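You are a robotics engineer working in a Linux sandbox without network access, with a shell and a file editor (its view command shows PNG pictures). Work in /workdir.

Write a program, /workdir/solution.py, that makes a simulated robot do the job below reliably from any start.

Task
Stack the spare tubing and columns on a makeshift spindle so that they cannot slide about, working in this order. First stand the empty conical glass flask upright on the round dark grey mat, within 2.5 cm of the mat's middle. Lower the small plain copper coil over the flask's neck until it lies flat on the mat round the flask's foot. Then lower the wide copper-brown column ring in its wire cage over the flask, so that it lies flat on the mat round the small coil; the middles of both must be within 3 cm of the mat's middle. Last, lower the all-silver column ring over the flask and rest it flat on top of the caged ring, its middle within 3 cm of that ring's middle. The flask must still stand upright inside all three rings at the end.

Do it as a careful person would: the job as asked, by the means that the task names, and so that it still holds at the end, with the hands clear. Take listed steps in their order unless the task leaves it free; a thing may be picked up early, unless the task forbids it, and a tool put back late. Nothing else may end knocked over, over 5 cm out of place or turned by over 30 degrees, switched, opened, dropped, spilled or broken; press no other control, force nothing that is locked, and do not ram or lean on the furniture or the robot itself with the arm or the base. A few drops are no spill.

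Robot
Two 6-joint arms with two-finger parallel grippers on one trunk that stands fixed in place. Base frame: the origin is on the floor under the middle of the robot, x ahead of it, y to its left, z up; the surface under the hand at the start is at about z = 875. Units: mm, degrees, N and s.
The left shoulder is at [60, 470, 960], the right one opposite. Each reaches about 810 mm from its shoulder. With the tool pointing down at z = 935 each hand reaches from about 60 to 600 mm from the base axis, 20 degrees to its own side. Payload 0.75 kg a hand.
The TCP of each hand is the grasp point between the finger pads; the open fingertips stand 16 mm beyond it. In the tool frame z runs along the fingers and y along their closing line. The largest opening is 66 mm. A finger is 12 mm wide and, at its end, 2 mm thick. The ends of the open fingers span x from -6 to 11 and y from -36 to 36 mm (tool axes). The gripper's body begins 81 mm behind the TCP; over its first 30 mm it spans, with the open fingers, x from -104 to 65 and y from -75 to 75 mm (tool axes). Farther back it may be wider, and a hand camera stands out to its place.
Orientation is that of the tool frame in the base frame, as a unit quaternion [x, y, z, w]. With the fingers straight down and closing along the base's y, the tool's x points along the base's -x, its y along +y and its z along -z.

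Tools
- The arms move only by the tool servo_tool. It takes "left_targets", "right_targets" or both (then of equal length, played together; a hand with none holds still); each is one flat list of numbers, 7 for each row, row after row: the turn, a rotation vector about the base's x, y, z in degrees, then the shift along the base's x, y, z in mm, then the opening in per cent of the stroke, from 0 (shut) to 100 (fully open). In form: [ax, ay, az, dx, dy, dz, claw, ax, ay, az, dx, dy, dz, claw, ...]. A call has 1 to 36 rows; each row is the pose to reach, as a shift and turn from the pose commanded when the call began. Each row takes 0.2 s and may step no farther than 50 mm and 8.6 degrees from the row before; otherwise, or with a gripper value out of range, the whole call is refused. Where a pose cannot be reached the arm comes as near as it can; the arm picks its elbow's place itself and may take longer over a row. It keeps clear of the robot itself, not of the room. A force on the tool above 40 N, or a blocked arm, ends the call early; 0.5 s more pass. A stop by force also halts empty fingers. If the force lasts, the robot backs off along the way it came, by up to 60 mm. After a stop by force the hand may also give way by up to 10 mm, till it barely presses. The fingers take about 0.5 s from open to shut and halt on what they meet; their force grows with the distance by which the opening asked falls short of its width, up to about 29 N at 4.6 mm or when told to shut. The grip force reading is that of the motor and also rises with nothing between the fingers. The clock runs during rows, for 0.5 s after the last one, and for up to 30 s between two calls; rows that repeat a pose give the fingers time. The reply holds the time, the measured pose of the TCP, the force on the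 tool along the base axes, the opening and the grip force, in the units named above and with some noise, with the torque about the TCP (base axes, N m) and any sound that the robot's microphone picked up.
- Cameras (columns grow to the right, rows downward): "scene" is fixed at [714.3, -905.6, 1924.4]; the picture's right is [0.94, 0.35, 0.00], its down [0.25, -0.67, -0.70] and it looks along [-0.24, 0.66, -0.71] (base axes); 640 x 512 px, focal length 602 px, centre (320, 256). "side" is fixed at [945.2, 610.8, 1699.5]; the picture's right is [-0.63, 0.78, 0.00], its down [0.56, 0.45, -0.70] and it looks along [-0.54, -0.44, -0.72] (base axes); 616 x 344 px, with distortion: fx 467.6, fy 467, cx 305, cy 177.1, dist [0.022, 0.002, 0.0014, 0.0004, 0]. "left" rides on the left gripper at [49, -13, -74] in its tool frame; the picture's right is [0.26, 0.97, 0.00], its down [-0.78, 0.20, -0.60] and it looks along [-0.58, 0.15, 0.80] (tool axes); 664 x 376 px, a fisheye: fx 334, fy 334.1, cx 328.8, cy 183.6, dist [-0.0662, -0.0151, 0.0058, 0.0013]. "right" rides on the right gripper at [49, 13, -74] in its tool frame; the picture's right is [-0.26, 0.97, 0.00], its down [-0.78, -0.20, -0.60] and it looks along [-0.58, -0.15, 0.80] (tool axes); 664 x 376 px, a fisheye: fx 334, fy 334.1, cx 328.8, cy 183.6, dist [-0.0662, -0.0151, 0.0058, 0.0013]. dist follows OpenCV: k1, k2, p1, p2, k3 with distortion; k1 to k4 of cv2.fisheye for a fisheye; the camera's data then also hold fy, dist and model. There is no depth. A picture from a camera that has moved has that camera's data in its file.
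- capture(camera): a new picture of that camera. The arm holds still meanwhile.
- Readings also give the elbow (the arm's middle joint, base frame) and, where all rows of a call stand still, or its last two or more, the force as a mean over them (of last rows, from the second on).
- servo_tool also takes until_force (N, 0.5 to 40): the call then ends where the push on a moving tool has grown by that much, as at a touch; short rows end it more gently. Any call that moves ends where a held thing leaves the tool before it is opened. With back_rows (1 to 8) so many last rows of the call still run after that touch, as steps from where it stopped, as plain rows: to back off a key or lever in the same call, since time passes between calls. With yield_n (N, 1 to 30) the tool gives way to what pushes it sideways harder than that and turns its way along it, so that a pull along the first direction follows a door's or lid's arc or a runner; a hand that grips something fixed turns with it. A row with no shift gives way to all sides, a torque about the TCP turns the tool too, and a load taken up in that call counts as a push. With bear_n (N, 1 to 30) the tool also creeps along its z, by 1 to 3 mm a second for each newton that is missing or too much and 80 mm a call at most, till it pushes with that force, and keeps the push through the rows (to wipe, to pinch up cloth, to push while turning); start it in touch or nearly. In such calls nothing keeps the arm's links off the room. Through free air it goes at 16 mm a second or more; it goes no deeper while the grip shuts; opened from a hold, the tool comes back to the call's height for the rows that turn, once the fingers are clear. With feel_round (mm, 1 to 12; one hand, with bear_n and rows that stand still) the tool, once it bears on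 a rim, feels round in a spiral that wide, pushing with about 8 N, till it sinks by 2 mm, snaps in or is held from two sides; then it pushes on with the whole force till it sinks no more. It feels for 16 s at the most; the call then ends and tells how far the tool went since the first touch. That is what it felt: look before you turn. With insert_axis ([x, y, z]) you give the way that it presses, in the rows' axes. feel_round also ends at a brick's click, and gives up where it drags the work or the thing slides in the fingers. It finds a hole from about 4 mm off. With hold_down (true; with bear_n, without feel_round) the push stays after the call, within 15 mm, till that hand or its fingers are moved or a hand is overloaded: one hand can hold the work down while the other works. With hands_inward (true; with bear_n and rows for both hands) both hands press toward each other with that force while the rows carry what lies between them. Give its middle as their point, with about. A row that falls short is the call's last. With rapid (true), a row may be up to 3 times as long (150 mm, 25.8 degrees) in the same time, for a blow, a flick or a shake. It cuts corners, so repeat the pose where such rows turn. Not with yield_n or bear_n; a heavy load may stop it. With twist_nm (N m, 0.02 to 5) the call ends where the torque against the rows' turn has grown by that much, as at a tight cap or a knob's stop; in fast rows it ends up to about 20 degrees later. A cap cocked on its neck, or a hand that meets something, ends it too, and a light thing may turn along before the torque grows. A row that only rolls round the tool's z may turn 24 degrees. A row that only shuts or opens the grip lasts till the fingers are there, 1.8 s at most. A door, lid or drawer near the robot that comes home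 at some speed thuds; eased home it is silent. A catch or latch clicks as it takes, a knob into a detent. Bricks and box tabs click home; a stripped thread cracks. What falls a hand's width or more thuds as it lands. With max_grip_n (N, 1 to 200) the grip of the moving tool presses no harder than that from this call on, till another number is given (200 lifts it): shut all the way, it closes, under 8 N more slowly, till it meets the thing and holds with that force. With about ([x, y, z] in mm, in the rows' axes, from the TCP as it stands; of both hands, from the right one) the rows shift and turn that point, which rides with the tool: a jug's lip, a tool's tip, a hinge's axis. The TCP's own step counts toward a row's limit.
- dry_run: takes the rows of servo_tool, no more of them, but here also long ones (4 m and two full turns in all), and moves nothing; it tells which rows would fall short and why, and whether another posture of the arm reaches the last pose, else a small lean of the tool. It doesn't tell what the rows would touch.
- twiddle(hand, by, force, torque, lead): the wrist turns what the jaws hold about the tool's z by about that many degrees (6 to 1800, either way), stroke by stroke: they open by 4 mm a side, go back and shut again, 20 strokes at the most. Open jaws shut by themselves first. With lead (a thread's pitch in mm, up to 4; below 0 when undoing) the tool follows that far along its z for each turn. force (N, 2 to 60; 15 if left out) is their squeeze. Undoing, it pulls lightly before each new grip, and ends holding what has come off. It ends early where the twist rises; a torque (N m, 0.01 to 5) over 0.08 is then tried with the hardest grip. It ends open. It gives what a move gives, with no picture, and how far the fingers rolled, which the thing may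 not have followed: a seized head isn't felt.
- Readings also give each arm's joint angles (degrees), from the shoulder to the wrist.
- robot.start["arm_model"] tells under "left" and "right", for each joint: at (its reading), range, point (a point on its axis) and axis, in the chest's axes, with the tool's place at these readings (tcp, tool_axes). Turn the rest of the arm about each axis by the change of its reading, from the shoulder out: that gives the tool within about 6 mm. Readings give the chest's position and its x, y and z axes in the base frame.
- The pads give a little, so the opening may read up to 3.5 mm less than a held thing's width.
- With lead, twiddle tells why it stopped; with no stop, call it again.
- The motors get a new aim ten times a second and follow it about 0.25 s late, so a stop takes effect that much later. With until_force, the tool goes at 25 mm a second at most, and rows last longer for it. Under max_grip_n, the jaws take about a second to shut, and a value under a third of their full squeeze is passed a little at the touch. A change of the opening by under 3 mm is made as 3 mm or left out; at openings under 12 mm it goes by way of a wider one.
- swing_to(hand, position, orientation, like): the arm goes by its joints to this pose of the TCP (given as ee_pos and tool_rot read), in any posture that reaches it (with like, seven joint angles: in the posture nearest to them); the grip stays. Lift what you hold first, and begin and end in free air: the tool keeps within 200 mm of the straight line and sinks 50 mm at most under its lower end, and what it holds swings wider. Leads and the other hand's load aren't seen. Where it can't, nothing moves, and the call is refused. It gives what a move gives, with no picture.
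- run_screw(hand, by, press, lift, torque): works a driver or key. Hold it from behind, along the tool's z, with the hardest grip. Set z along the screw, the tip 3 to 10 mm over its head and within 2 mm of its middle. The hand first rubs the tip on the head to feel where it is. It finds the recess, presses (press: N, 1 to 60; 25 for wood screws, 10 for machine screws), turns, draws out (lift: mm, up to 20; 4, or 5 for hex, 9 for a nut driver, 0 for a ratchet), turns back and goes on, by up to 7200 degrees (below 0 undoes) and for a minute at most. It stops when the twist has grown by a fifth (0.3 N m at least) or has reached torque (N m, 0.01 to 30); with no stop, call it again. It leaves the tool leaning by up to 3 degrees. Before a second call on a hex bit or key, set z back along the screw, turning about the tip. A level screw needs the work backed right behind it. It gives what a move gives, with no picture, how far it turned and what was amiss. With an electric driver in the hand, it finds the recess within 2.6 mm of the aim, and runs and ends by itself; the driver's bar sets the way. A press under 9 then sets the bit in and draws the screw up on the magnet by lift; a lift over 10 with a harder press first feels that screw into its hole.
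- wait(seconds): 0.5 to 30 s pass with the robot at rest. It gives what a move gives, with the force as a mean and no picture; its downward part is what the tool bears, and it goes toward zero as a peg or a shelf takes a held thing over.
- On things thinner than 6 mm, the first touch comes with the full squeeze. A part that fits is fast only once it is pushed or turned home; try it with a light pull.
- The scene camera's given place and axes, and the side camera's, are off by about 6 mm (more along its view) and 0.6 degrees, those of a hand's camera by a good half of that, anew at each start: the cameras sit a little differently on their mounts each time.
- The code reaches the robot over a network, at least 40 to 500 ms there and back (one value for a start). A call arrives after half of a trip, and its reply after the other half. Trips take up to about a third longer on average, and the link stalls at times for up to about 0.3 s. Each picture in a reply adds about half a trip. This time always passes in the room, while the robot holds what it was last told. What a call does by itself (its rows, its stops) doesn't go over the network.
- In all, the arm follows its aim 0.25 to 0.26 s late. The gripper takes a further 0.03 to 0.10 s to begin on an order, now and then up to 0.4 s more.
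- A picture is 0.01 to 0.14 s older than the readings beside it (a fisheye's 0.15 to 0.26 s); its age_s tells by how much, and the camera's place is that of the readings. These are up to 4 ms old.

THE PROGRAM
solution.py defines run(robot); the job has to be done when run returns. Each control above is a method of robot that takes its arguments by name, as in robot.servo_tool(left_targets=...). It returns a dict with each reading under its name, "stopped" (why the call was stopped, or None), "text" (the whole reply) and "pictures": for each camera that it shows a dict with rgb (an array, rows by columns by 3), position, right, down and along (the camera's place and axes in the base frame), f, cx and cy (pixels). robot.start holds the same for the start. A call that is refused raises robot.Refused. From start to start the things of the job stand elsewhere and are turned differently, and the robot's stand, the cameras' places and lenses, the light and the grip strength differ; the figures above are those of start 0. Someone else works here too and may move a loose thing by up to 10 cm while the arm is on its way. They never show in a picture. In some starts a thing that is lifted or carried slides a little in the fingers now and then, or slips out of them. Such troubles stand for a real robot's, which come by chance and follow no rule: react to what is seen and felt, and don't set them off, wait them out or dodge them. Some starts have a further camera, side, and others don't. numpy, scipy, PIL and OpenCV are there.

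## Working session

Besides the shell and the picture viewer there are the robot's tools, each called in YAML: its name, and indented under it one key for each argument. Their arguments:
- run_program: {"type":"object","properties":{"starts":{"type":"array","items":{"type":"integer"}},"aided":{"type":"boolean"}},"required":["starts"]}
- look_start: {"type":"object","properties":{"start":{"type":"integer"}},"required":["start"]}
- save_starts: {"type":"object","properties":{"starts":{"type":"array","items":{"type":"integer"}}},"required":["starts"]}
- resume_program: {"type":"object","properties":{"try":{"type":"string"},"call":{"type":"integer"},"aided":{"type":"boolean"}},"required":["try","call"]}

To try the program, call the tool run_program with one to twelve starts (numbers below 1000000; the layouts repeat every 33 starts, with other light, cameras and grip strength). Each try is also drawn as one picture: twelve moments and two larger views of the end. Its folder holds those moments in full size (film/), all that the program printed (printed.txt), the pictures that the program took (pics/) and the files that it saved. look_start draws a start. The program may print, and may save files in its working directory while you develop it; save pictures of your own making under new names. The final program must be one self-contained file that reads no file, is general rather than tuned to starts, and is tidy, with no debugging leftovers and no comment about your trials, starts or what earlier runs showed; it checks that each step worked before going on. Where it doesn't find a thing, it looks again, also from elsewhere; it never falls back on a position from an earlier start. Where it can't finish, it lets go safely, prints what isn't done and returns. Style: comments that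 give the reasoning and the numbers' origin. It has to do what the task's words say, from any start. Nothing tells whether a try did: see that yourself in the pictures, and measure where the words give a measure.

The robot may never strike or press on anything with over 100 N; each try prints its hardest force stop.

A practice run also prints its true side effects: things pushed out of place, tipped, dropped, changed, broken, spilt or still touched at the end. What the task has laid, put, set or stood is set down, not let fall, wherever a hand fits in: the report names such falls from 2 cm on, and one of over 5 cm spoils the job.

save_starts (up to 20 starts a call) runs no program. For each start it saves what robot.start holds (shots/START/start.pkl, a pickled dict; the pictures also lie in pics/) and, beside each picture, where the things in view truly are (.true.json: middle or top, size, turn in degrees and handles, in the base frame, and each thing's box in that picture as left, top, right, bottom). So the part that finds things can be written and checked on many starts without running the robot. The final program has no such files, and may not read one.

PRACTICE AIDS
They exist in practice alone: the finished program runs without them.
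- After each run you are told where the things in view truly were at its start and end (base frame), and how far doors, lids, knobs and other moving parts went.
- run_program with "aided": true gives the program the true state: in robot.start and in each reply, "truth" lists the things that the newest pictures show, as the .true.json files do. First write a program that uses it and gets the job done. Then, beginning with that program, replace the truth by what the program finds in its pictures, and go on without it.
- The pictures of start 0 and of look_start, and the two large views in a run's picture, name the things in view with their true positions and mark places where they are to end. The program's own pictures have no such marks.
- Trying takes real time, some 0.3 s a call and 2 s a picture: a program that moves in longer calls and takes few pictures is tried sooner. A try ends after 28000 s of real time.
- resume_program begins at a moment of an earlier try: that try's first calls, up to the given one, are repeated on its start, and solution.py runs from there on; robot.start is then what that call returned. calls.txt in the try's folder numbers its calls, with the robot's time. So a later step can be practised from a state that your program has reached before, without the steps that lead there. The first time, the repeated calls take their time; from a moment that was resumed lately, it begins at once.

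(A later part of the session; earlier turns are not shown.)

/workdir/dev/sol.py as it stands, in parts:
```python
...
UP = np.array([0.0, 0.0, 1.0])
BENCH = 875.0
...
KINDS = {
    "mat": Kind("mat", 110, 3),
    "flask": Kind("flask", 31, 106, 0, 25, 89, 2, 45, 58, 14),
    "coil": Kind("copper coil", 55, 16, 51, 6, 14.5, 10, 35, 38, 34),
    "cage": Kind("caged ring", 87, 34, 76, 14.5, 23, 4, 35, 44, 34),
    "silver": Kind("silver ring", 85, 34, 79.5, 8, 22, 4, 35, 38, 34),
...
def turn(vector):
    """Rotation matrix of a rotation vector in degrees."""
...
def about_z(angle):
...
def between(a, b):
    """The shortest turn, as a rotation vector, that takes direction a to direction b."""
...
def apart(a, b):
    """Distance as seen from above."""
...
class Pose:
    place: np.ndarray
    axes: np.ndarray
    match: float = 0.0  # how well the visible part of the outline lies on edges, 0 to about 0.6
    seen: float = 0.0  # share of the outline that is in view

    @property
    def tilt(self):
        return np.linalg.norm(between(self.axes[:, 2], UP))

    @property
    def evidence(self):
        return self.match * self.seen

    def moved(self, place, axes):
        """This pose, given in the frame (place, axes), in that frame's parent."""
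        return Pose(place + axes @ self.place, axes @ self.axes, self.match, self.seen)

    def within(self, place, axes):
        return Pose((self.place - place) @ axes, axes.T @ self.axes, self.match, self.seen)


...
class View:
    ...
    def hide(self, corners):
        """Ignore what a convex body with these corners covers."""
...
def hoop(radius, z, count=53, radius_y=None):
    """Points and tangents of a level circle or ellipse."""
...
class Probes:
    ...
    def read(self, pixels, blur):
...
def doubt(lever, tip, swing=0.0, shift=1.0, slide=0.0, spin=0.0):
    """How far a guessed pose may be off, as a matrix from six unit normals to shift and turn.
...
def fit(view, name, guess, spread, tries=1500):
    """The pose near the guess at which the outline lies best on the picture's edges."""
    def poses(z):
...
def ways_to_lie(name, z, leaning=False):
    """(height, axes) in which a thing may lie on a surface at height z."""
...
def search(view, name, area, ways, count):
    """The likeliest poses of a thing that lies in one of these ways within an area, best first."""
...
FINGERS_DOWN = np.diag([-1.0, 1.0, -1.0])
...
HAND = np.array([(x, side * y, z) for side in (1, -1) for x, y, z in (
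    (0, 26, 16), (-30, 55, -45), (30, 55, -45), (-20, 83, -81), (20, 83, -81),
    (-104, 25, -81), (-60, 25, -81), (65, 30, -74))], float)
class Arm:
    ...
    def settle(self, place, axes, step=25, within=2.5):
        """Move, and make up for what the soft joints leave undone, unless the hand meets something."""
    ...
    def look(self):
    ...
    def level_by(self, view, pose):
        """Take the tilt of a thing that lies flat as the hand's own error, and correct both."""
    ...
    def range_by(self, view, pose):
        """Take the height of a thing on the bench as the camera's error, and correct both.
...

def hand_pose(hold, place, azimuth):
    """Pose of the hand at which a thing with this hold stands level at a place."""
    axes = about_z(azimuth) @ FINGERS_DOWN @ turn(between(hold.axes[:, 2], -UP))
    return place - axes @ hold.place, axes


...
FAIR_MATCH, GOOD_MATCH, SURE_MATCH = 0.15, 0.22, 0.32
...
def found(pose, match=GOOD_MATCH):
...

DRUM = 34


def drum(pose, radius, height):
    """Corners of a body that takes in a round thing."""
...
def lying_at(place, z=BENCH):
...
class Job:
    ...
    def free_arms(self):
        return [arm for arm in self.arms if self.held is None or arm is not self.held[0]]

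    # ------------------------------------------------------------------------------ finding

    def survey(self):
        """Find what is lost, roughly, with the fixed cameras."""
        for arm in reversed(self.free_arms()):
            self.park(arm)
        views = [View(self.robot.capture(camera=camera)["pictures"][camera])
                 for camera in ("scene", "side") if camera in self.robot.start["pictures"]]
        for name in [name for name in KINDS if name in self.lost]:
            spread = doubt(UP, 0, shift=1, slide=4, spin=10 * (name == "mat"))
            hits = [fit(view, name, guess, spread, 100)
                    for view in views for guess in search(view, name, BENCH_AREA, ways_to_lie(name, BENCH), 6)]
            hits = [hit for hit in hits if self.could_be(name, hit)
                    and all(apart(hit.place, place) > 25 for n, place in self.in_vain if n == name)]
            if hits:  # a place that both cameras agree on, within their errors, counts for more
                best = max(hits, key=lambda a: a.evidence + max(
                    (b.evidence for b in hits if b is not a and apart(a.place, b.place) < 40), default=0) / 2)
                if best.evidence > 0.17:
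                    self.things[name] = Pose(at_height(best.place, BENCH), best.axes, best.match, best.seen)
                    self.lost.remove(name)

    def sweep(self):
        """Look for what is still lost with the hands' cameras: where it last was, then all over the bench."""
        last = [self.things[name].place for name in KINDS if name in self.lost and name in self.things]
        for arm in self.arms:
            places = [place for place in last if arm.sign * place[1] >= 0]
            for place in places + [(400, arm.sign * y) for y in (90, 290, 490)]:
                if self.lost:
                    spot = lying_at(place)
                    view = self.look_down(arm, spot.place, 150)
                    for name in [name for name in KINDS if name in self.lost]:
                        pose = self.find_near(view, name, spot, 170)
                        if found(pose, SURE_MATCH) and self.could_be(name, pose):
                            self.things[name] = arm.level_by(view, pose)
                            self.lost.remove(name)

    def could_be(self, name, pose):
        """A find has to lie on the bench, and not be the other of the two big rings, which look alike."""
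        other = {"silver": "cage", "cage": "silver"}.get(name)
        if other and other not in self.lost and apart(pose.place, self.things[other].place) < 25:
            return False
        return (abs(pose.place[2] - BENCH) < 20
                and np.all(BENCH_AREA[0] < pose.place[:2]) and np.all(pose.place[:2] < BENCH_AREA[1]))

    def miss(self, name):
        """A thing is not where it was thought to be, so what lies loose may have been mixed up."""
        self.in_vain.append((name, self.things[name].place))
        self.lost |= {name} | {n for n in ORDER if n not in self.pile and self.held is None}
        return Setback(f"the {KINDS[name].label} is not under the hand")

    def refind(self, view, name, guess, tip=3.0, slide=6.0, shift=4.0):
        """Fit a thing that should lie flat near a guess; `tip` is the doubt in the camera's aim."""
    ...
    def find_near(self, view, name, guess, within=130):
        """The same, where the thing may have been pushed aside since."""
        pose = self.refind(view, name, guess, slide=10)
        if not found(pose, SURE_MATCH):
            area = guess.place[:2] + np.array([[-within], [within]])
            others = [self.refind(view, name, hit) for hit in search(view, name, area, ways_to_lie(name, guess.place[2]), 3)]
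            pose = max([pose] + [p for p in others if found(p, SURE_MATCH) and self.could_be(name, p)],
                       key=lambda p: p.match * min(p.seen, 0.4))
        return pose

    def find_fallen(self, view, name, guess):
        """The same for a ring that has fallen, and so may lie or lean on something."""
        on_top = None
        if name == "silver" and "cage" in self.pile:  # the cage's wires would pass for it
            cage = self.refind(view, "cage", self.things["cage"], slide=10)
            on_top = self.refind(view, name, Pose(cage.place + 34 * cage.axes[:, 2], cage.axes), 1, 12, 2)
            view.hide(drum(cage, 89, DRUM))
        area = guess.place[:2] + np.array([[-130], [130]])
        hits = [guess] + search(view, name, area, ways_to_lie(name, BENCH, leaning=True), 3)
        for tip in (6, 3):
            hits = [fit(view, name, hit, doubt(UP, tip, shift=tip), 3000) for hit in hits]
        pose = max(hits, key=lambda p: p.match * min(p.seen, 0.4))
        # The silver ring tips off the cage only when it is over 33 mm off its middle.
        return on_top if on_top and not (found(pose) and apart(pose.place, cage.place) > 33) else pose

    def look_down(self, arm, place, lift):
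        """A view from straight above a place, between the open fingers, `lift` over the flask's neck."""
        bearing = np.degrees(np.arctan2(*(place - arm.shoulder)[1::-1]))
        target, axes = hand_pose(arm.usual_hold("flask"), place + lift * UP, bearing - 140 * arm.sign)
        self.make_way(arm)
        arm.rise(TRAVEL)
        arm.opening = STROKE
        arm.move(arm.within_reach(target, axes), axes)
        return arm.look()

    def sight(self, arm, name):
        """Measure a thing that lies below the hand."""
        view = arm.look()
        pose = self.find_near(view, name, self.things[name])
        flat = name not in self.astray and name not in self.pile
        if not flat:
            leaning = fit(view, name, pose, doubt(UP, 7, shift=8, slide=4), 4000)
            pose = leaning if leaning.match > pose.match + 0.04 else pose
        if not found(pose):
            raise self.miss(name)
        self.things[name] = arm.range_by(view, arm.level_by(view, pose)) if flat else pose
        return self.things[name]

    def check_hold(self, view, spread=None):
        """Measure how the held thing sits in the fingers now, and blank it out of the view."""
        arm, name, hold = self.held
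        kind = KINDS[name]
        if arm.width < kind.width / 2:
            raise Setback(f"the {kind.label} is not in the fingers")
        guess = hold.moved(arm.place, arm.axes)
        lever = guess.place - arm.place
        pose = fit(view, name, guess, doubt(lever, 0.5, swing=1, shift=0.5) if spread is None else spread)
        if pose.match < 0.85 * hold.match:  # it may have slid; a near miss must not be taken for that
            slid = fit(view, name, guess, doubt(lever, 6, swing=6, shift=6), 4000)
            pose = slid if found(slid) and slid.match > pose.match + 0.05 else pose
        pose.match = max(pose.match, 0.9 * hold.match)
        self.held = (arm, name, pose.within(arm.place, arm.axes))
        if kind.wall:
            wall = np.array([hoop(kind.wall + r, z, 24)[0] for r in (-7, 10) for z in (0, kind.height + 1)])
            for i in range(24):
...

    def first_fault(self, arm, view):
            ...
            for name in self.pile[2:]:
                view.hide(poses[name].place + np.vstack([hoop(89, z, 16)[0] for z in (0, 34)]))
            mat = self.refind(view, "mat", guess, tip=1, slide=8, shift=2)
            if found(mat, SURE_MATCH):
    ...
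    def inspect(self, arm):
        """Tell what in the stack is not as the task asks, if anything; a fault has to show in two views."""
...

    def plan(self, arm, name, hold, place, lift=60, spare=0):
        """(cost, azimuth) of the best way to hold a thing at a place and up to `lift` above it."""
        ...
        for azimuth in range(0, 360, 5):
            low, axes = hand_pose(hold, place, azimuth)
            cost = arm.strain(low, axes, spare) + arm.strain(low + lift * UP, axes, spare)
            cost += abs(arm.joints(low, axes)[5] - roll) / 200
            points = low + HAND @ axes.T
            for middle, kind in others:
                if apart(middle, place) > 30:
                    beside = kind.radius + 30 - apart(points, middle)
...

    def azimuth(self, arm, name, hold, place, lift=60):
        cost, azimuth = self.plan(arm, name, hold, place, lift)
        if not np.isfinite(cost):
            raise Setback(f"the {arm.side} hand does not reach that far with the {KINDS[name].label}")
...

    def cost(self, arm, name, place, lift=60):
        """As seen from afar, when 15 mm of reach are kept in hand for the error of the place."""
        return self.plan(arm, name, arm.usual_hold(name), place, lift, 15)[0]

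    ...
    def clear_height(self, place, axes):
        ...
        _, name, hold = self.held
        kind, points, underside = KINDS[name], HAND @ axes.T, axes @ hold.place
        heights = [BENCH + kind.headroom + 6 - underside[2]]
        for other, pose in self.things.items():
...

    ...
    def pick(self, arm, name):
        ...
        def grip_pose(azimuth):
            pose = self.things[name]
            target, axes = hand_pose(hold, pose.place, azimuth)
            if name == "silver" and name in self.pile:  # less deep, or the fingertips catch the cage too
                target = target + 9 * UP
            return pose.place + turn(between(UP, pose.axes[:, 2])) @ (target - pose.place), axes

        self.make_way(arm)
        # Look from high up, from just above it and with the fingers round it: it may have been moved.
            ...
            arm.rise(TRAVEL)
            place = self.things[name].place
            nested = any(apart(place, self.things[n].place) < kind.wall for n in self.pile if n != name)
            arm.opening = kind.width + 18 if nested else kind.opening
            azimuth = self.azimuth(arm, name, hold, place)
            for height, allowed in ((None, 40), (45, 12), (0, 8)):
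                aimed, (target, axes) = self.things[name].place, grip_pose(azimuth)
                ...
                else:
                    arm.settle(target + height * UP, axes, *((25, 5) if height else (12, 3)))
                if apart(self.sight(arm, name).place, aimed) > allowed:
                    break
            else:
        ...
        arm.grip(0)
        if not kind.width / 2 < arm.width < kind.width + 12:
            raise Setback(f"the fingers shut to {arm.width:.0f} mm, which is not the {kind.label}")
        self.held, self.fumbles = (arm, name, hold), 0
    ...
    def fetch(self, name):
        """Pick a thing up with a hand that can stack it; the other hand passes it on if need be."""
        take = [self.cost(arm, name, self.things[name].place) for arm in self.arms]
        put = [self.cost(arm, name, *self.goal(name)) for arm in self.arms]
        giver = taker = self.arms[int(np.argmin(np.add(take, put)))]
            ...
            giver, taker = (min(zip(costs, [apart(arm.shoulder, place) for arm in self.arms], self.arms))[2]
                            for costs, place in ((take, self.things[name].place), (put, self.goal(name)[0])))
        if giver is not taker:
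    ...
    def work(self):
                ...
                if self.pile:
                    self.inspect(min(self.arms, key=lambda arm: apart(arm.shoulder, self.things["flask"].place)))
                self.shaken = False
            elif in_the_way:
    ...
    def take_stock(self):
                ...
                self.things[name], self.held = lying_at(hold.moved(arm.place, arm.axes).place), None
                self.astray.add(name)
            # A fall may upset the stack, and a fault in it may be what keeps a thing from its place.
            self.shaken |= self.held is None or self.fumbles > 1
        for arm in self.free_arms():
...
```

```bash
cd /workdir/dev; cat replay.py; time python t20.py 66 silver,cage,coil '019_*' 2>&1 | tail -50
```

```text
"""offline replay of logged hand fits"""
import sys,pickle,glob; sys.path.insert(0,'/workdir/dev')
import numpy as np, cv2, sol
np.set_printoptions(suppress=True,linewidth=220,precision=1)
def load(pats,name=None,where=None):
    for pat in pats:
        for f in sorted(glob.glob(f'/workdir/runs/{pat}/fits.pkl')):
            for e in pickle.load(open(f,'rb')):
                if (name is None or e['name']==name) and (where is None or where in e['where']):
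                    e['run']=f.split('/')[-2]; yield e
def view(e):
    v=sol.View(e['pic']);v.origin=e['origin'];v.axes=e['axes']
    v.visible=np.float32(np.unpackbits(e['visible'])[:v.rows*v.cols].reshape(v.rows,v.cols));return v
def draw(v,name,pose,im,col=(0,255,0),S=1.5):
    for kind,P,T,wt in sol.outline(name,(v.origin-pose.place)@pose.axes):
        for u in v.project(pose.place+P@pose.axes.T):
            if np.abs(u).max()<3000: cv2.circle(im,tuple(((u+0.5)*S*4-2).astype(int).tolist()),4,col,-1,cv2.LINE_AA,2)
start50 89 coil off 161 tilt 180 camz 1128 5s -> [-0.8  3.3 -2.7] tilt 3 m 0.40 s 0.67
start50 91 coil off 161 tilt 180 camz 1031 6s -> [-3.2 -1.9  0.7] tilt 1 m 0.42 s 0.69
start50 93 coil off 161 tilt 180 camz 989 6s -> [-2.8  0.5  0.4] tilt 0 m 0.44 s 0.65
start50 140 cage off 17 tilt 0 camz 1123 10s -> [-3.6  0.3  2.3] tilt 0 m 0.45 s 0.64
start50 143 cage off 17 tilt 0 camz 1041 10s -> [-4.1  0.2  1.5] tilt 1 m 0.47 s 0.63
start50 145 cage off 17 tilt 0 camz 996 12s -> [-4.  -0.2  1.5] tilt 0 m 0.43 s 0.58
start50 180 silver off 109 tilt 17 camz 1129 9s -> [-11.5   1.2  13.1] tilt 22 m 0.22 s 0.52
start50 182 silver off 109 tilt 17 camz 1043 14s -> [-7.8  1.4  6.5] tilt 8 m 0.31 s 0.30
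start51 53 coil off 145 tilt 178 camz 1124 5s -> [3.9 1.8 0.6] tilt 3 m 0.47 s 0.63
start51 55 coil off 145 tilt 178 camz 1024 4s -> [ 6.  -5.3 -1.3] tilt 1 m 0.51 s 0.65
start51 57 coil off 145 tilt 178 camz 980 5s -> [ 5.9 -7.  -1.1] tilt 1 m 0.50 s 0.65
start51 99 cage off 164 tilt 33 camz 1118 9s -> [ 8.5  7.2 -5.1] tilt 33 m 0.39 s 0.69
start51 101 cage off 164 tilt 33 camz 1020 10s -> [ 5.8 -2.4 -6.5] tilt 33 m 0.44 s 0.65
start51 103 cage off 163 tilt 31 camz 970 9s -> [-3.  -9.6 -7.8] tilt 9 m 0.10 s 0.54
start51 178 silver off 64 tilt 23 camz 1118 10s -> [ 0.3 11.   4. ] tilt 28 m 0.28 s 0.46
start52 49 coil off 122 tilt 2 camz 1120 4s -> [ 3.7 -1.2 -1.2] tilt 2 m 0.42 s 0.66
start52 51 coil off 122 tilt 2 camz 1033 5s -> [ 4.  -5.9 -3.6] tilt 1 m 0.51 s 0.65
start52 53 coil off 122 tilt 2 camz 986 4s -> [ 4.6 -8.1 -3.1] tilt 1 m 0.48 s 0.65
start52 110 cage off 40 tilt 8 camz 1120 9s -> [ 3.8 -1.   3.2] tilt 8 m 0.43 s 0.51
start52 113 cage off 40 tilt 8 camz 1054 11s -> [3.3 1.  3.9] tilt 8 m 0.41 s 0.63
start52 115 cage off 40 tilt 8 camz 1011 12s -> [2.5 1.7 3.7] tilt 8 m 0.43 s 0.55
start52 144 cage off 166 tilt 1 camz 1130 10s -> [12.6  0.7 11.4] tilt 4 m 0.41 s 0.67
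start52 146 cage off 166 tilt 1 camz 1030 11s -> [ 4.7  2.3 -1.1] tilt 0 m 0.41 s 0.62
start52 148 cage off 166 tilt 1 camz 981 13s -> [ 4.9  4.3 -2.3] tilt 0 m 0.41 s 0.53
start52 188 silver off 25 tilt 0 camz 1113 10s -> [ 2.   0.4 -3.3] tilt 2 m 0.30 s 0.54
start52 191 silver off 25 tilt 0 camz 1045 15s -> [ 0.3  1.5 -1.6] tilt 2 m 0.30 s 0.50
start52 194 silver off 25 tilt 0 camz 1114 11s -> [ 2.3  0.4 -2.8] tilt 2 m 0.28 s 0.58
start52 197 silver off 25 tilt 0 camz 1059 14s -> [ 1.8  1.4 -2.3] tilt 2 m 0.23 s 0.57
start52 199 silver off 25 tilt 0 camz 1016 13s -> [ 1.1  2.2 -2.2] tilt 1 m 0.35 s 0.54
start53 49 coil off 73 tilt 0 camz 1120 3s -> [-5.5 -0.3  2.6] tilt 5 m 0.39 s 0.60
start53 51 coil off 73 tilt 0 camz 1045 5s -> [-7.8 -0.6  0.8] tilt 1 m 0.45 s 0.69
start53 53 coil off 73 tilt 0 camz 992 4s -> [-8.5 -0.8 -0.1] tilt 1 m 0.48 s 0.65
start53 120 cage off 21 tilt 0 camz 1123 10s -> [-3.2  7.2  5.6] tilt 0 m 0.40 s 0.63
start53 123 cage off 21 tilt 0 camz 1039 11s -> [-5.2  7.   5. ] tilt 1 m 0.46 s 0.63
start53 125 cage off 21 tilt 0 camz 998 13s -> [-6.4  6.3  4.6] tilt 0 m 0.45 s 0.56
start53 160 silver off 117 tilt 18 camz 1124 10s -> [-6.  10.5  1.3] tilt 10 m 0.31 s 0.42
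start53 162 silver off 117 tilt 18 camz 1032 13s -> [-7.4  8.2 -1. ] tilt 10 m 0.34 s 0.31
start53 164 silver off 117 tilt 18 camz 977 13s -> [-6.2  8.2 -9.1] tilt 6 m 0.24 s 0.23
start54 60 coil off 7 tilt 0 camz 1120 4s -> [ 1.9 -3.2 -1.1] tilt 2 m 0.50 s 0.60
start54 63 coil off 7 tilt 0 camz 1030 6s -> [ 3.8 -6.3 -2.6] tilt 2 m 0.47 s 0.67
start54 65 coil off 7 tilt 0 camz 984 6s -> [ 4.4 -7.7 -2.7] tilt 3 m 0.47 s 0.64
start54 113 cage off 9 tilt 0 camz 1123 11s -> [ 2.8 -2.8 -2.2] tilt 1 m 0.44 s 0.65
start54 115 cage off 9 tilt 0 camz 1037 11s -> [ 4.6 -6.1 -1.9] tilt 2 m 0.46 s 0.64
start54 117 cage off 9 tilt 0 camz 990 12s -> [ 5.5 -7.9 -1.4] tilt 1 m 0.43 s 0.52
start54 157 silver off 8 tilt 0 camz 1120 6s -> [ 2.4 -3.1  2.3] tilt 0 m 0.30 s 0.59
start54 164 silver off 6 tilt 0 camz 1125 8s -> [ -5.1 -12.4  -6.3] tilt 5 m 0.32 s 0.56
start54 170 silver off 6 tilt 0 camz 1111 9s -> [  1.8 -10.6   7.9] tilt 3 m 0.42 s 0.47
start54 173 silver off 6 tilt 0 camz 1113 7s -> [-2.  -6.7  6.7] tilt 1 m 0.32 s 0.58
start54 175 silver off 6 tilt 0 camz 1076 12s -> [-3.1 -7.1  5.6] tilt 1 m 0.36 s 0.58
start54 178 silver off 6 tilt 0 camz 1026 15s -> [-5.  -6.6  5.5] tilt 1 m 0.37 s 0.56
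real	9m27.525s
user	9m52.047s
sys	0m4.298s
```

```bash
cd /workdir/dev; cp sol.py sol_019.py; python - <<'EOF'
import re
s=open('sol.py').read()
def rep(a,b,n=1):
    global s
    assert s.count(a)==n,(s.count(a),a)
    s=s.replace(a,b)
rep('''DRUM = 34


''','')
rep('''def hand_pose(hold, place, azimuth):
    """Pose of the hand at which a thing with this hold stands level at a place."""
    axes = about_z(azimuth) @ FINGERS_DOWN @ turn(between(hold.axes[:, 2], -UP))
''','''def hand_pose(hold, place, azimuth, axis=UP):
    """Pose of the hand at which a thing with this hold is at a place, level or with this axis."""
    axes = turn(between(UP, axis)) @ about_z(azimuth) @ FINGERS_DOWN @ turn(between(hold.axes[:, 2], -UP))
''')
rep('''        for name in [name for name in KINDS if name in self.lost]:
            spread = doubt(UP, 0, shift=1, slide=4''','''        for name in [name for name in KINDS if name in self.lost - self.astray]:
            spread = doubt(UP, 0, shift=1, slide=4''')
rep('''            hits = [hit for hit in hits if self.could_be(name, hit)
                    and all(apart(hit.place, place) > 25 for n, place in self.in_vain if n == name)]
''','''            hits = [hit for hit in hits if self.could_be(name, hit) and self.untried(name, hit)]
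''')
a=s.index('    def sweep(self):');b=s.index('    def could_be(')
s=s[:a]+'''    def sweep(self):
        """Look for what is still lost with the hands' cameras: where it last was, then all over the bench."""
        last = [self.things[name].place for name in KINDS if name in self.lost and name in self.things]
        for place in last + [(400, y) for y in (90, 290, 490, -90, -290, -490)]:
            if not self.lost:
                break
            spot = lying_at(place)
            arm = self.nearest_arm(spot.place)
            view = self.look_down(arm, spot.place, 150)
            for name in [name for name in KINDS if name in self.lost]:
                if name in self.astray and KINDS[name].wall:
                    # It may be half hidden, so less of a match will do near where it fell.
                    pose = self.find_fallen(view, name, spot)
                    near = apart(pose.place, self.things[name].place) < 150 and self.untried(name, pose)
                    if found(pose, FAIR_MATCH if near else SURE_MATCH):
                        self.things[name] = pose
                        self.lost.remove(name)
                else:
                    pose = self.find_near(view, name, spot, 170)
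                    if found(pose, SURE_MATCH) and self.could_be(name, pose):
                        self.things[name] = arm.level_by(view, pose)
                        self.lost.remove(name)

    def untried(self, name, pose):
        return all(apart(pose.place, place) > 25 for other, place in self.in_vain if other == name)

'''+s[b:]
rep('''        self.in_vain.append((name, self.things[name].place))
''','''        self.in_vain.append((name, self.things[name].place))
        if name in self.pile[1:]:
            self.pile.remove(name)
            self.astray.add(name)
''')
rep('''        return [arm for arm in self.arms if self.held is None or arm is not self.held[0]]
''','''        return [arm for arm in self.arms if self.held is None or arm is not self.held[0]]

    def nearest_arm(self, place):
        return min(self.arms, key=lambda arm: apart(arm.shoulder, place))
''')
rep('''            others = [self.refind(view, name, hit) for hit in search(view, name, area, ways_to_lie(name, guess.place[2]), 3)]
''','''            hits = search(view, name, area, ways_to_lie(name, guess.place[2]), 3)
            others = [self.refind(view, name, hit) for hit in hits]
''')
a=s.index('    def find_fallen(');b=s.index('    def look_down(')
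s=s[:a]+'''    def find_fallen(self, view, name, guess):
        """The same for a ring that has fallen, and so may lie or lean on something."""
        on_top = None
        if name == "silver" and "cage" in self.pile:  # the cage's wires would pass for it
            cage = self.refind(view, "cage", self.things["cage"], slide=10)
            on_top = self.refind(view, name, Pose(cage.place + 34 * cage.axes[:, 2], cage.axes), 1, 12, 2)
            view.hide(drum(cage, 89, 66))
        area = guess.place[:2] + np.array([[-130], [130]])
        hits = [guess] + search(view, name, area, ways_to_lie(name, BENCH, leaning=True), 3)
        for tip in (6, 3):
            hits = [fit(view, name, hit, doubt(UP, tip, shift=tip), 3000) for hit in hits]
        pose = max(hits, key=lambda p: p.match * min(p.seen, 0.4))
        # The silver ring tips off the cage only when it is over 33 mm off its middle.
        if on_top and not (found(pose, FAIR_MATCH) and apart(pose.place, cage.place) > 33):
            return on_top
        return pose

'''+s[b:]
a=s.index('    def sight(');b=s.index('    def check_hold(')
s=s[:a]+'''    def sight(self, arm, name):
        """Measure a thing that lies below the hand."""
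        view = arm.look()
        flat = name not in self.astray and name not in self.pile
        if flat:
            pose = self.find_near(view, name, self.things[name])
        else:
            pose = self.refind(view, name, self.things[name], slide=10)
            leaning = fit(view, name, pose, doubt(UP, 7, shift=8, slide=4), 4000)
            pose = leaning if leaning.match > pose.match + 0.04 else pose
        if not found(pose, GOOD_MATCH if flat else FAIR_MATCH):
            raise self.miss(name)
        self.things[name] = arm.range_by(view, arm.level_by(view, pose)) if flat else pose
        return self.things[name]

'''+s[b:]
rep('''                view.hide(poses[name].place + np.vstack([hoop(89, z, 16)[0] for z in (0, 34)]))
''','''                view.hide(drum(poses[name], 89, 34))
''')
# planning with a tilt
rep('''    def plan(self, arm, name, hold, place, lift=60, spare=0):''','''    def plan(self, arm, name, hold, place, lift=60, spare=0, axis=UP):''')
rep('''            low, axes = hand_pose(hold, place, azimuth)
            cost = arm.strain''','''            low, axes = hand_pose(hold, place, azimuth, axis)
            cost = arm.strain''')
rep('''            points = low + HAND @ axes.T
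            for middle, kind in others:''','''            points = low + HAND @ axes.T
            cost += (max(BENCH + 5 - points[:, 2].min(), 0) / 3) ** 2
            for middle, kind in others:''')
rep('''    def azimuth(self, arm, name, hold, place, lift=60):
        cost, azimuth = self.plan(arm, name, hold, place, lift)
''','''    def azimuth(self, arm, name, hold, place, lift=60, axis=UP):
        cost, azimuth = self.plan(arm, name, hold, place, lift, 0, axis)
''')
rep('''    def cost(self, arm, name, place, lift=60):''','''    def cost(self, arm, name, place, lift=60, axis=UP):''')
rep('''place, lift, 15)[0]''','''place, lift, 15, axis)[0]''')
rep('''        kind, points, underside = KINDS[name], HAND @ axes.T, axes @ hold.place
''','''        kind, points = KINDS[name], HAND @ axes.T
        droop = kind.radius * np.linalg.norm((axes @ hold.axes)[:2, 2])  # of its lowest edge, when it is tilted
        underside = axes @ hold.place - droop * UP
''')
rep('''            pose = self.things[name]
            target, axes = hand_pose(hold, pose.place, azimuth)
            if name == "silver" and name in self.pile:  # less deep, or the fingertips catch the cage too
                target = target + 9 * UP
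            return pose.place + turn(between(UP, pose.axes[:, 2])) @ (target - pose.place), axes
''','''            pose = self.things[name]
            target, axes = hand_pose(hold, pose.place, azimuth, axis)
            target = pose.place + turn(between(axis, pose.axes[:, 2])) @ (target - pose.place)
            if name == "silver" and "cage" in self.pile and apart(pose.place, self.things["cage"].place) < 40:
                target = target + 9 * UP  # less deep, or the fingertips catch the cage too
            return target, axes
''')
rep('''            place = self.things[name].place
            nested =''','''            place, axis = self.things[name].place, self.things[name].rest_axis
            nested =''')
rep('''            azimuth = self.azimuth(arm, name, hold, place)
            for height, allowed''','''            azimuth = self.azimuth(arm, name, hold, place, axis=axis)
            for height, allowed''')
rep('''                    arm.settle(target + height * UP, axes, *((25, 5) if height else (12, 3)))
                if apart(self.sight(arm, name).place, aimed) > allowed:
''','''                    arm.settle(target + height * axis, axes, *((25, 5) if height else (12, 3)))
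                pose = self.sight(arm, name)
                if apart(pose.place, aimed) > allowed or np.linalg.norm(between(axis, pose.rest_axis)) > 15:
''')
rep('''    @property
    def evidence(self):''','''    @property
    def rest_axis(self):
        """The axis of a thing at rest: a small tilt is more likely the camera's than its own."""
        return self.axes[:, 2] if self.tilt > 8 else UP

    @property
    def evidence(self):''')
rep('''        if not kind.width / 2 < arm.width < kind.width + 12:
''','''        if arm.width < kind.width / 2:
            raise self.miss(name)
        if arm.width > kind.width + 12:
''')
rep('''        take = [self.cost(arm, name, self.things[name].place) for arm in self.arms]
''','''        pose = self.things[name]
        take = [self.cost(arm, name, pose.place, axis=pose.rest_axis) for arm in self.arms]
''')
rep('''((take, self.things[name].place), (put''','''((take, pose.place), (put''')
rep('''            if self.lost:
                self.survey()
''','''            if self.lost - self.astray:
                self.survey()
''')
rep('''                    self.inspect(min(self.arms, key=lambda arm: apart(arm.shoulder, self.things["flask"].place)))
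''','''                    self.inspect(self.nearest_arm(self.things["flask"].place))
''')
rep('''                self.astray.add(name)
            # A fall''','''                self.astray.add(name)
                self.lost.add(name)
            # A fall''')
open('sol.py','w').write(s)
EOF
python -c "import sol"; awk 'length>120' sol.py; grep -n "astray" sol.py
```

```text
656:        self.astray = set()  # what has fallen, and so may lean on something
677:        for name in [name for name in KINDS if name in self.lost - self.astray]:
699:                if name in self.astray and KINDS[name].wall:
728:            self.astray.add(name)
778:        flat = name not in self.astray and name not in self.pile
1029:        self.astray.discard(name)
1135:            if self.lost - self.astray:
1146:                other for other in ORDER if other in self.astray - self.lost - {name}
1170:                self.astray.add(name)
```

```bash
cd /workdir/dev; python - <<'EOF'
s=open('sol.py').read()
def rep(a,b,n=1):
    global s
    assert s.count(a)==n,(s.count(a),a)
    s=s.replace(a,b)
rep('''                if name in self.astray and KINDS[name].wall:
                    # It may be half hidden, so less of a match will do near where it fell.
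''','''                if name in self.astray:  # it may be half hidden, so less of a match will do near where it fell
''')
rep('''                        self.things[name] = arm.level_by(view, pose)
                        self.lost.remove(name)

    def untried''','''                        self.things[name] = arm.level_by(view, pose)
                        self.lost.remove(name)
        self.astray -= self.lost  # it has rolled away, and is for the fixed cameras to find

    def untried''')
rep('''                self.astray.add(name)
                self.lost.add(name)
''','''                if KINDS[name].wall:
                    self.astray.add(name)
                    self.lost.add(name)
''')
rep('''        self.astray = set()  # what has fallen, and so may lean on something''','''        self.astray = set()  # rings that have fallen, and so may lean on something''')
rep('''        if arm.width < kind.width / 2:
            raise self.miss(name)
        if arm.width > kind.width + 12:
''','''        if arm.width < kind.width / 2 and name in self.astray:  # a poor match was taken for it
            raise self.miss(name)
        if not kind.width / 2 < arm.width < kind.width + 12:
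''')
open('sol.py','w').write(s)
EOF
python -c "import sol"; awk 'length>120' sol.py; cat ../solution.py; cat provoke.json
```

```text
import sys; sys.path.insert(0,'/workdir/dev')
from wrap import run
{"drop":["coil","cage","silver"],"salt":1}
```

run_program:
  starts: [50,51,53]
  aided: true

```text
start 50: the program ran to its end; ended at 358 s after 191 calls; force stops 0; side effects: none; picture: runs/020_start50/film.png
truly, at the start (base frame, mm): conical flask middle [473.0, 179.0, 928.0], turned 160.0 degrees; mouse mat middle [402.0, -51.0, 876.0], turned -90.0 degrees; tubing coil middle [297.0, 190.0, 883.0], turned 3.0 degrees; capillary column middle [336.0, 455.0, 892.0], turned 92.0 degrees; packed column middle [432.0, -420.0, 892.0], turned -140.0 degrees; centrifuge tube middle [594.0, 312.0, 938.0], turned -90.0 degrees; centrifuge tube middle [594.0, 208.0, 938.0], turned -90.0 degrees; crimp cap middle [580.0, -130.0, 958.0], turned -90.0 degrees; autosampler vial middle [568.0, -25.0, 896.0], turned -90.0 degrees; centrifuge tube middle [646.0, 312.0, 938.0], turned -90.0 degrees; tube rack middle [620.0, 260.0, 905.0], turned -90.0 degrees; crimp cap middle [580.0, -170.0, 958.0], turned -90.0 degrees; autosampler vial middle [568.0, 41.0, 896.0], turned -90.0 degrees; headspace vial middle [580.0, -130.0, 918.0], turned -90.0 degrees; vortex mixer speed dial middle [595.0, 508.0, 911.0], turned to 0.0 degrees (shut 0.0, open 240.0); centrifuge tube middle [646.0, 208.0, 938.0], turned -90.0 degrees
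truly, at the end (base frame, mm): conical flask middle [404.0, -52.0, 931.0], turned 107.0 degrees; mouse mat middle [402.0, -51.0, 876.0], turned -90.0 degrees; tubing coil middle [398.0, -53.0, 886.0], turned -17.0 degrees; capillary column middle [396.0, -53.0, 895.0], turned -76.0 degrees; packed column middle [398.0, -51.0, 929.0], turned -36.0 degrees; crimping ram middle [630.0, -410.0, 1028.0], slid to -0.0 (shut 0.0, open 45.0); crimping press lever middle [633.0, -455.0, 1242.0], turned to -0.0 degrees (shut 0.0, open 65.0); vortex mixer speed dial middle [595.0, 508.0, 911.0], turned to 0.0 degrees (shut 0.0, open 240.0); marker pen middle [555.0, 610.0, 884.0], turned -86.0 degrees; centrifuge tube middle [594.0, 312.0, 938.0], turned -90.0 degrees; block heater power switch middle [574.0, 670.0, 919.0], turned to -0.0 degrees (shut 0.0, open 20.0); block heater heat dial middle [564.0, 718.0, 917.0], turned to 0.0 degrees (shut 0.0, open 270.0); sample reader scan key middle [593.0, -668.0, 898.0], slid to -0.0 (shut 0.0, open 2.0); crimp cap middle [580.0, -210.0, 958.0], turned -90.0 degrees; centrifuge tube middle [646.0, 312.0, 938.0], turned -90.0 degrees; vortex mixer cup middle [700.0, 480.0, 973.0], slid to -0.0 (shut 0.0, open 3.0)
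truly, parts that move: vortex mixer speed dial turns from 0 (shut) to 240 (open) degrees: 0 at the start, 0 to 0 on the way, 0 at the end; crimping ram slides from 0 (shut) to 45 (open) mm: -0 at the start, -0 to -0 on the way, -0 at the end; crimping press lever turns from 0 (shut) to 65 (open) degrees: -0 at the start, -0 to -0 on the way, -0 at the end; sample prep upper drawer slides from 0 (shut) to 360 (open) mm: 0 at the start, 0 to 0 on the way, 0 at the end; block heater power switch turns from 0 (shut) to 20 (open) degrees: -0 at the start, -0 to -0 on the way, -0 at the end; vortex mixer cup slides from 0 (shut) to 3 (open) mm: -0 at the start, -0 to -0 on the way, -0 at the end; sample reader scan key slides from 0 (shut) to 2 (open) mm: -0 at the start, -0 to -0 on the way, -0 at the end; block heater heat dial turns from 0 (shut) to 270 (open) degrees: 0 at the start, 0 to 0 on the way, 0 at the end
Setback: the left arm was stopped: injected drop
Setback: the left arm was stopped: injected drop
Setback: the right arm was stopped: injected drop
Setback: the right arm was stopped: stopped in row 10 (right hand): the held thing left the tool; the commanded pose is now the measured one
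The stack stands.

start 51: the program ran to its end; ended at 293 s after 170 calls; force stops 0; side effects: tubing coil was dropped, not set down; gc e column was dropped, not set down; picture: runs/020_start51/film.png
truly, at the start (base frame, mm): conical flask middle [498.0, 135.0, 928.0], turned 40.0 degrees; mouse mat middle [366.0, -48.0, 876.0], turned 178.0 degrees; tubing coil middle [362.0, 160.0, 883.0], turned 82.0 degrees; capillary column middle [347.0, 391.0, 892.0], turned 54.0 degrees; packed column middle [405.0, -288.0, 892.0], turned 90.0 degrees; centrifuge tube middle [594.0, 208.0, 938.0], turned -90.0 degrees; centrifuge tube middle [594.0, 312.0, 938.0], turned -90.0 degrees; autosampler vial middle [568.0, 85.0, 896.0], turned -90.0 degrees; tube rack middle [620.0, 260.0, 905.0], turned -90.0 degrees; centrifuge tube middle [646.0, 208.0, 938.0], turned -90.0 degrees; autosampler vial middle [568.0, -25.0, 896.0], turned -90.0 degrees; crimp cap middle [580.0, -130.0, 958.0], turned -90.0 degrees; autosampler vial middle [568.0, 41.0, 896.0], turned -90.0 degrees; centrifuge tube middle [646.0, 312.0, 938.0], turned -90.0 degrees; autosampler vial middle [612.0, 85.0, 896.0], turned -90.0 degrees; crimp cap middle [580.0, -170.0, 958.0], turned -90.0 degrees
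truly, at the end (base frame, mm): conical flask middle [364.0, -51.0, 931.0], turned 27.0 degrees; mouse mat middle [367.0, -48.0, 876.0], turned 178.0 degrees; tubing coil middle [361.0, -49.0, 886.0], turned 5.0 degrees; capillary column middle [358.0, -50.0, 895.0], turned -80.0 degrees; packed column middle [360.0, -49.0, 929.0], turned 79.0 degrees; crimping ram middle [630.0, -410.0, 1028.0], slid to -0.0 (shut 0.0, open 45.0); crimping press lever middle [633.0, -455.0, 1242.0], turned to -0.0 degrees (shut 0.0, open 65.0); vortex mixer speed dial middle [595.0, 508.0, 911.0], turned to 0.0 degrees (shut 0.0, open 240.0); marker pen middle [555.0, 610.0, 884.0], turned -86.0 degrees; centrifuge tube middle [594.0, 312.0, 938.0], turned -90.0 degrees; block heater power switch middle [574.0, 670.0, 919.0], turned to -0.0 degrees (shut 0.0, open 20.0); crimp cap middle [580.0, -210.0, 958.0], turned -90.0 degrees; sample reader scan key middle [593.0, -668.0, 898.0], slid to -0.0 (shut 0.0, open 2.0); block heater heat dial middle [564.0, 718.0, 917.0], turned to 0.0 degrees (shut 0.0, open 270.0); centrifuge tube middle [646.0, 312.0, 938.0], turned -90.0 degrees; vortex mixer cup middle [700.0, 480.0, 973.0], slid to -0.0 (shut 0.0, open 3.0)
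truly, parts that move: crimping ram slides from 0 (shut) to 45 (open) mm: -0 at the start, -0 to -0 on the way, -0 at the end; crimping press lever turns from 0 (shut) to 65 (open) degrees: -0 at the start, -0 to -0 on the way, -0 at the end; vortex mixer speed dial turns from 0 (shut) to 240 (open) degrees: 0 at the start, 0 to 0 on the way, 0 at the end; block heater power switch turns from 0 (shut) to 20 (open) degrees: -0 at the start, -0 to -0 on the way, -0 at the end; sample prep upper drawer slides from 0 (shut) to 360 (open) mm: 0 at the start, 0 to 0 on the way, 0 at the end; block heater heat dial turns from 0 (shut) to 270 (open) degrees: 0 at the start, 0 to 0 on the way, 0 at the end; vortex mixer cup slides from 0 (shut) to 3 (open) mm: -0 at the start, -0 to -0 on the way, -0 at the end; sample reader scan key slides from 0 (shut) to 2 (open) mm: -0 at the start, -0 to -0 on the way, -0 at the end
Setback: the left arm was stopped: injected drop
Setback: the left arm was stopped: injected drop
Setback: the right arm was stopped: injected drop
The stack stands.

start 53: the program ran to its end; ended at 117 s after 58 calls; force stops 0; side effects: tubing coil on the floor; tubing coil was dropped, not set down; tubing coil was let fall 94 cm into its place; picture: runs/020_start53/film.png
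truly, at the start (base frame, mm): conical flask middle [505.0, 214.0, 928.0], turned -71.0 degrees; mouse mat middle [377.0, 0.0, 876.0], turned -87.0 degrees; tubing coil middle [354.0, 215.0, 883.0], turned 1.0 degrees; capillary column middle [331.0, 407.0, 892.0], turned -173.0 degrees; packed column middle [403.0, -230.0, 892.0], turned 96.0 degrees; crimp cap middle [580.0, -80.0, 958.0], turned -90.0 degrees; crimp cap middle [580.0, -120.0, 958.0], turned -90.0 degrees; autosampler vial middle [568.0, 25.0, 896.0], turned -90.0 degrees; headspace vial middle [580.0, -80.0, 918.0], turned -90.0 degrees; crimp cap middle [580.0, -160.0, 958.0], turned -90.0 degrees; headspace vial middle [580.0, -120.0, 918.0], turned -90.0 degrees; autosampler vial middle [568.0, 91.0, 896.0], turned -90.0 degrees; headspace vial middle [580.0, -160.0, 918.0], turned -90.0 degrees; autosampler vial middle [568.0, 135.0, 896.0], turned -90.0 degrees; vial rack middle [590.0, 80.0, 885.0], turned -90.0 degrees; autosampler vial middle [612.0, 25.0, 896.0], turned -90.0 degrees
truly, at the end (base frame, mm): conical flask middle [462.0, -79.0, 930.0], turned -121.0 degrees; mouse mat middle [377.0, 0.0, 876.0], turned -87.0 degrees; tubing coil middle [199.0, 124.0, 51.0], turned -92.0 degrees; capillary column middle [331.0, 407.0, 892.0], turned -173.0 degrees; packed column middle [403.0, -230.0, 892.0], turned 96.0 degrees; centrifuge tube middle [594.0, 362.0, 938.0], turned -90.0 degrees; crimping ram middle [630.0, -360.0, 1028.0], slid to -0.0 (shut 0.0, open 45.0); crimping press lever middle [633.0, -405.0, 1242.0], turned to -0.0 degrees (shut 0.0, open 65.0); vortex mixer speed dial middle [595.0, 558.0, 911.0], turned to 0.0 degrees (shut 0.0, open 240.0); marker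 pen middle [555.0, 660.0, 884.0], turned -86.0 degrees; sample reader scan key middle [593.0, -618.0, 898.0], slid to -0.0 (shut 0.0, open 2.0); centrifuge tube middle [646.0, 362.0, 938.0], turned -90.0 degrees; centrifuge tube middle [594.0, 258.0, 938.0], turned -90.0 degrees; bench cloth middle [377.0, -782.0, 876.0], its own corners [[266.0, -668.0, 876.0], [261.0, -885.0, 877.0], [481.0, -892.0, 876.0], [486.0, -674.0, 877.0]], 100% lying open; tube rack middle [620.0, 310.0, 905.0], turned -90.0 degrees; block heater power switch middle [574.0, 720.0, 919.0], turned to -0.0 degrees (shut 0.0, open 20.0)
truly, parts that move: crimping ram slides from 0 (shut) to 45 (open) mm: -0 at the start, -0 to -0 on the way, -0 at the end; crimping press lever turns from 0 (shut) to 65 (open) degrees: -0 at the start, -0 to -0 on the way, -0 at the end; vortex mixer speed dial turns from 0 (shut) to 240 (open) degrees: 0 at the start, 0 to 0 on the way, 0 at the end; sample prep upper drawer slides from 0 (shut) to 360 (open) mm: 0 at the start, 0 to 0 on the way, 0 at the end; block heater power switch turns from 0 (shut) to 20 (open) degrees: -0 at the start, -0 to -0 on the way, -0 at the end; sample reader scan key slides from 0 (shut) to 2 (open) mm: -0 at the start, -0 to -0 on the way, -0 at the end
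Setback: the left arm was stopped: injected drop
Setback: the left hand does not reach that far with the copper coil
Setback: the left hand does not reach that far with the copper coil
Setback: the left hand does not reach that far with the copper coil
Setback: the left hand does not reach that far with the copper coil
Not done, or not seen to be right: flask, copper coil, caged ring, silver ring
```

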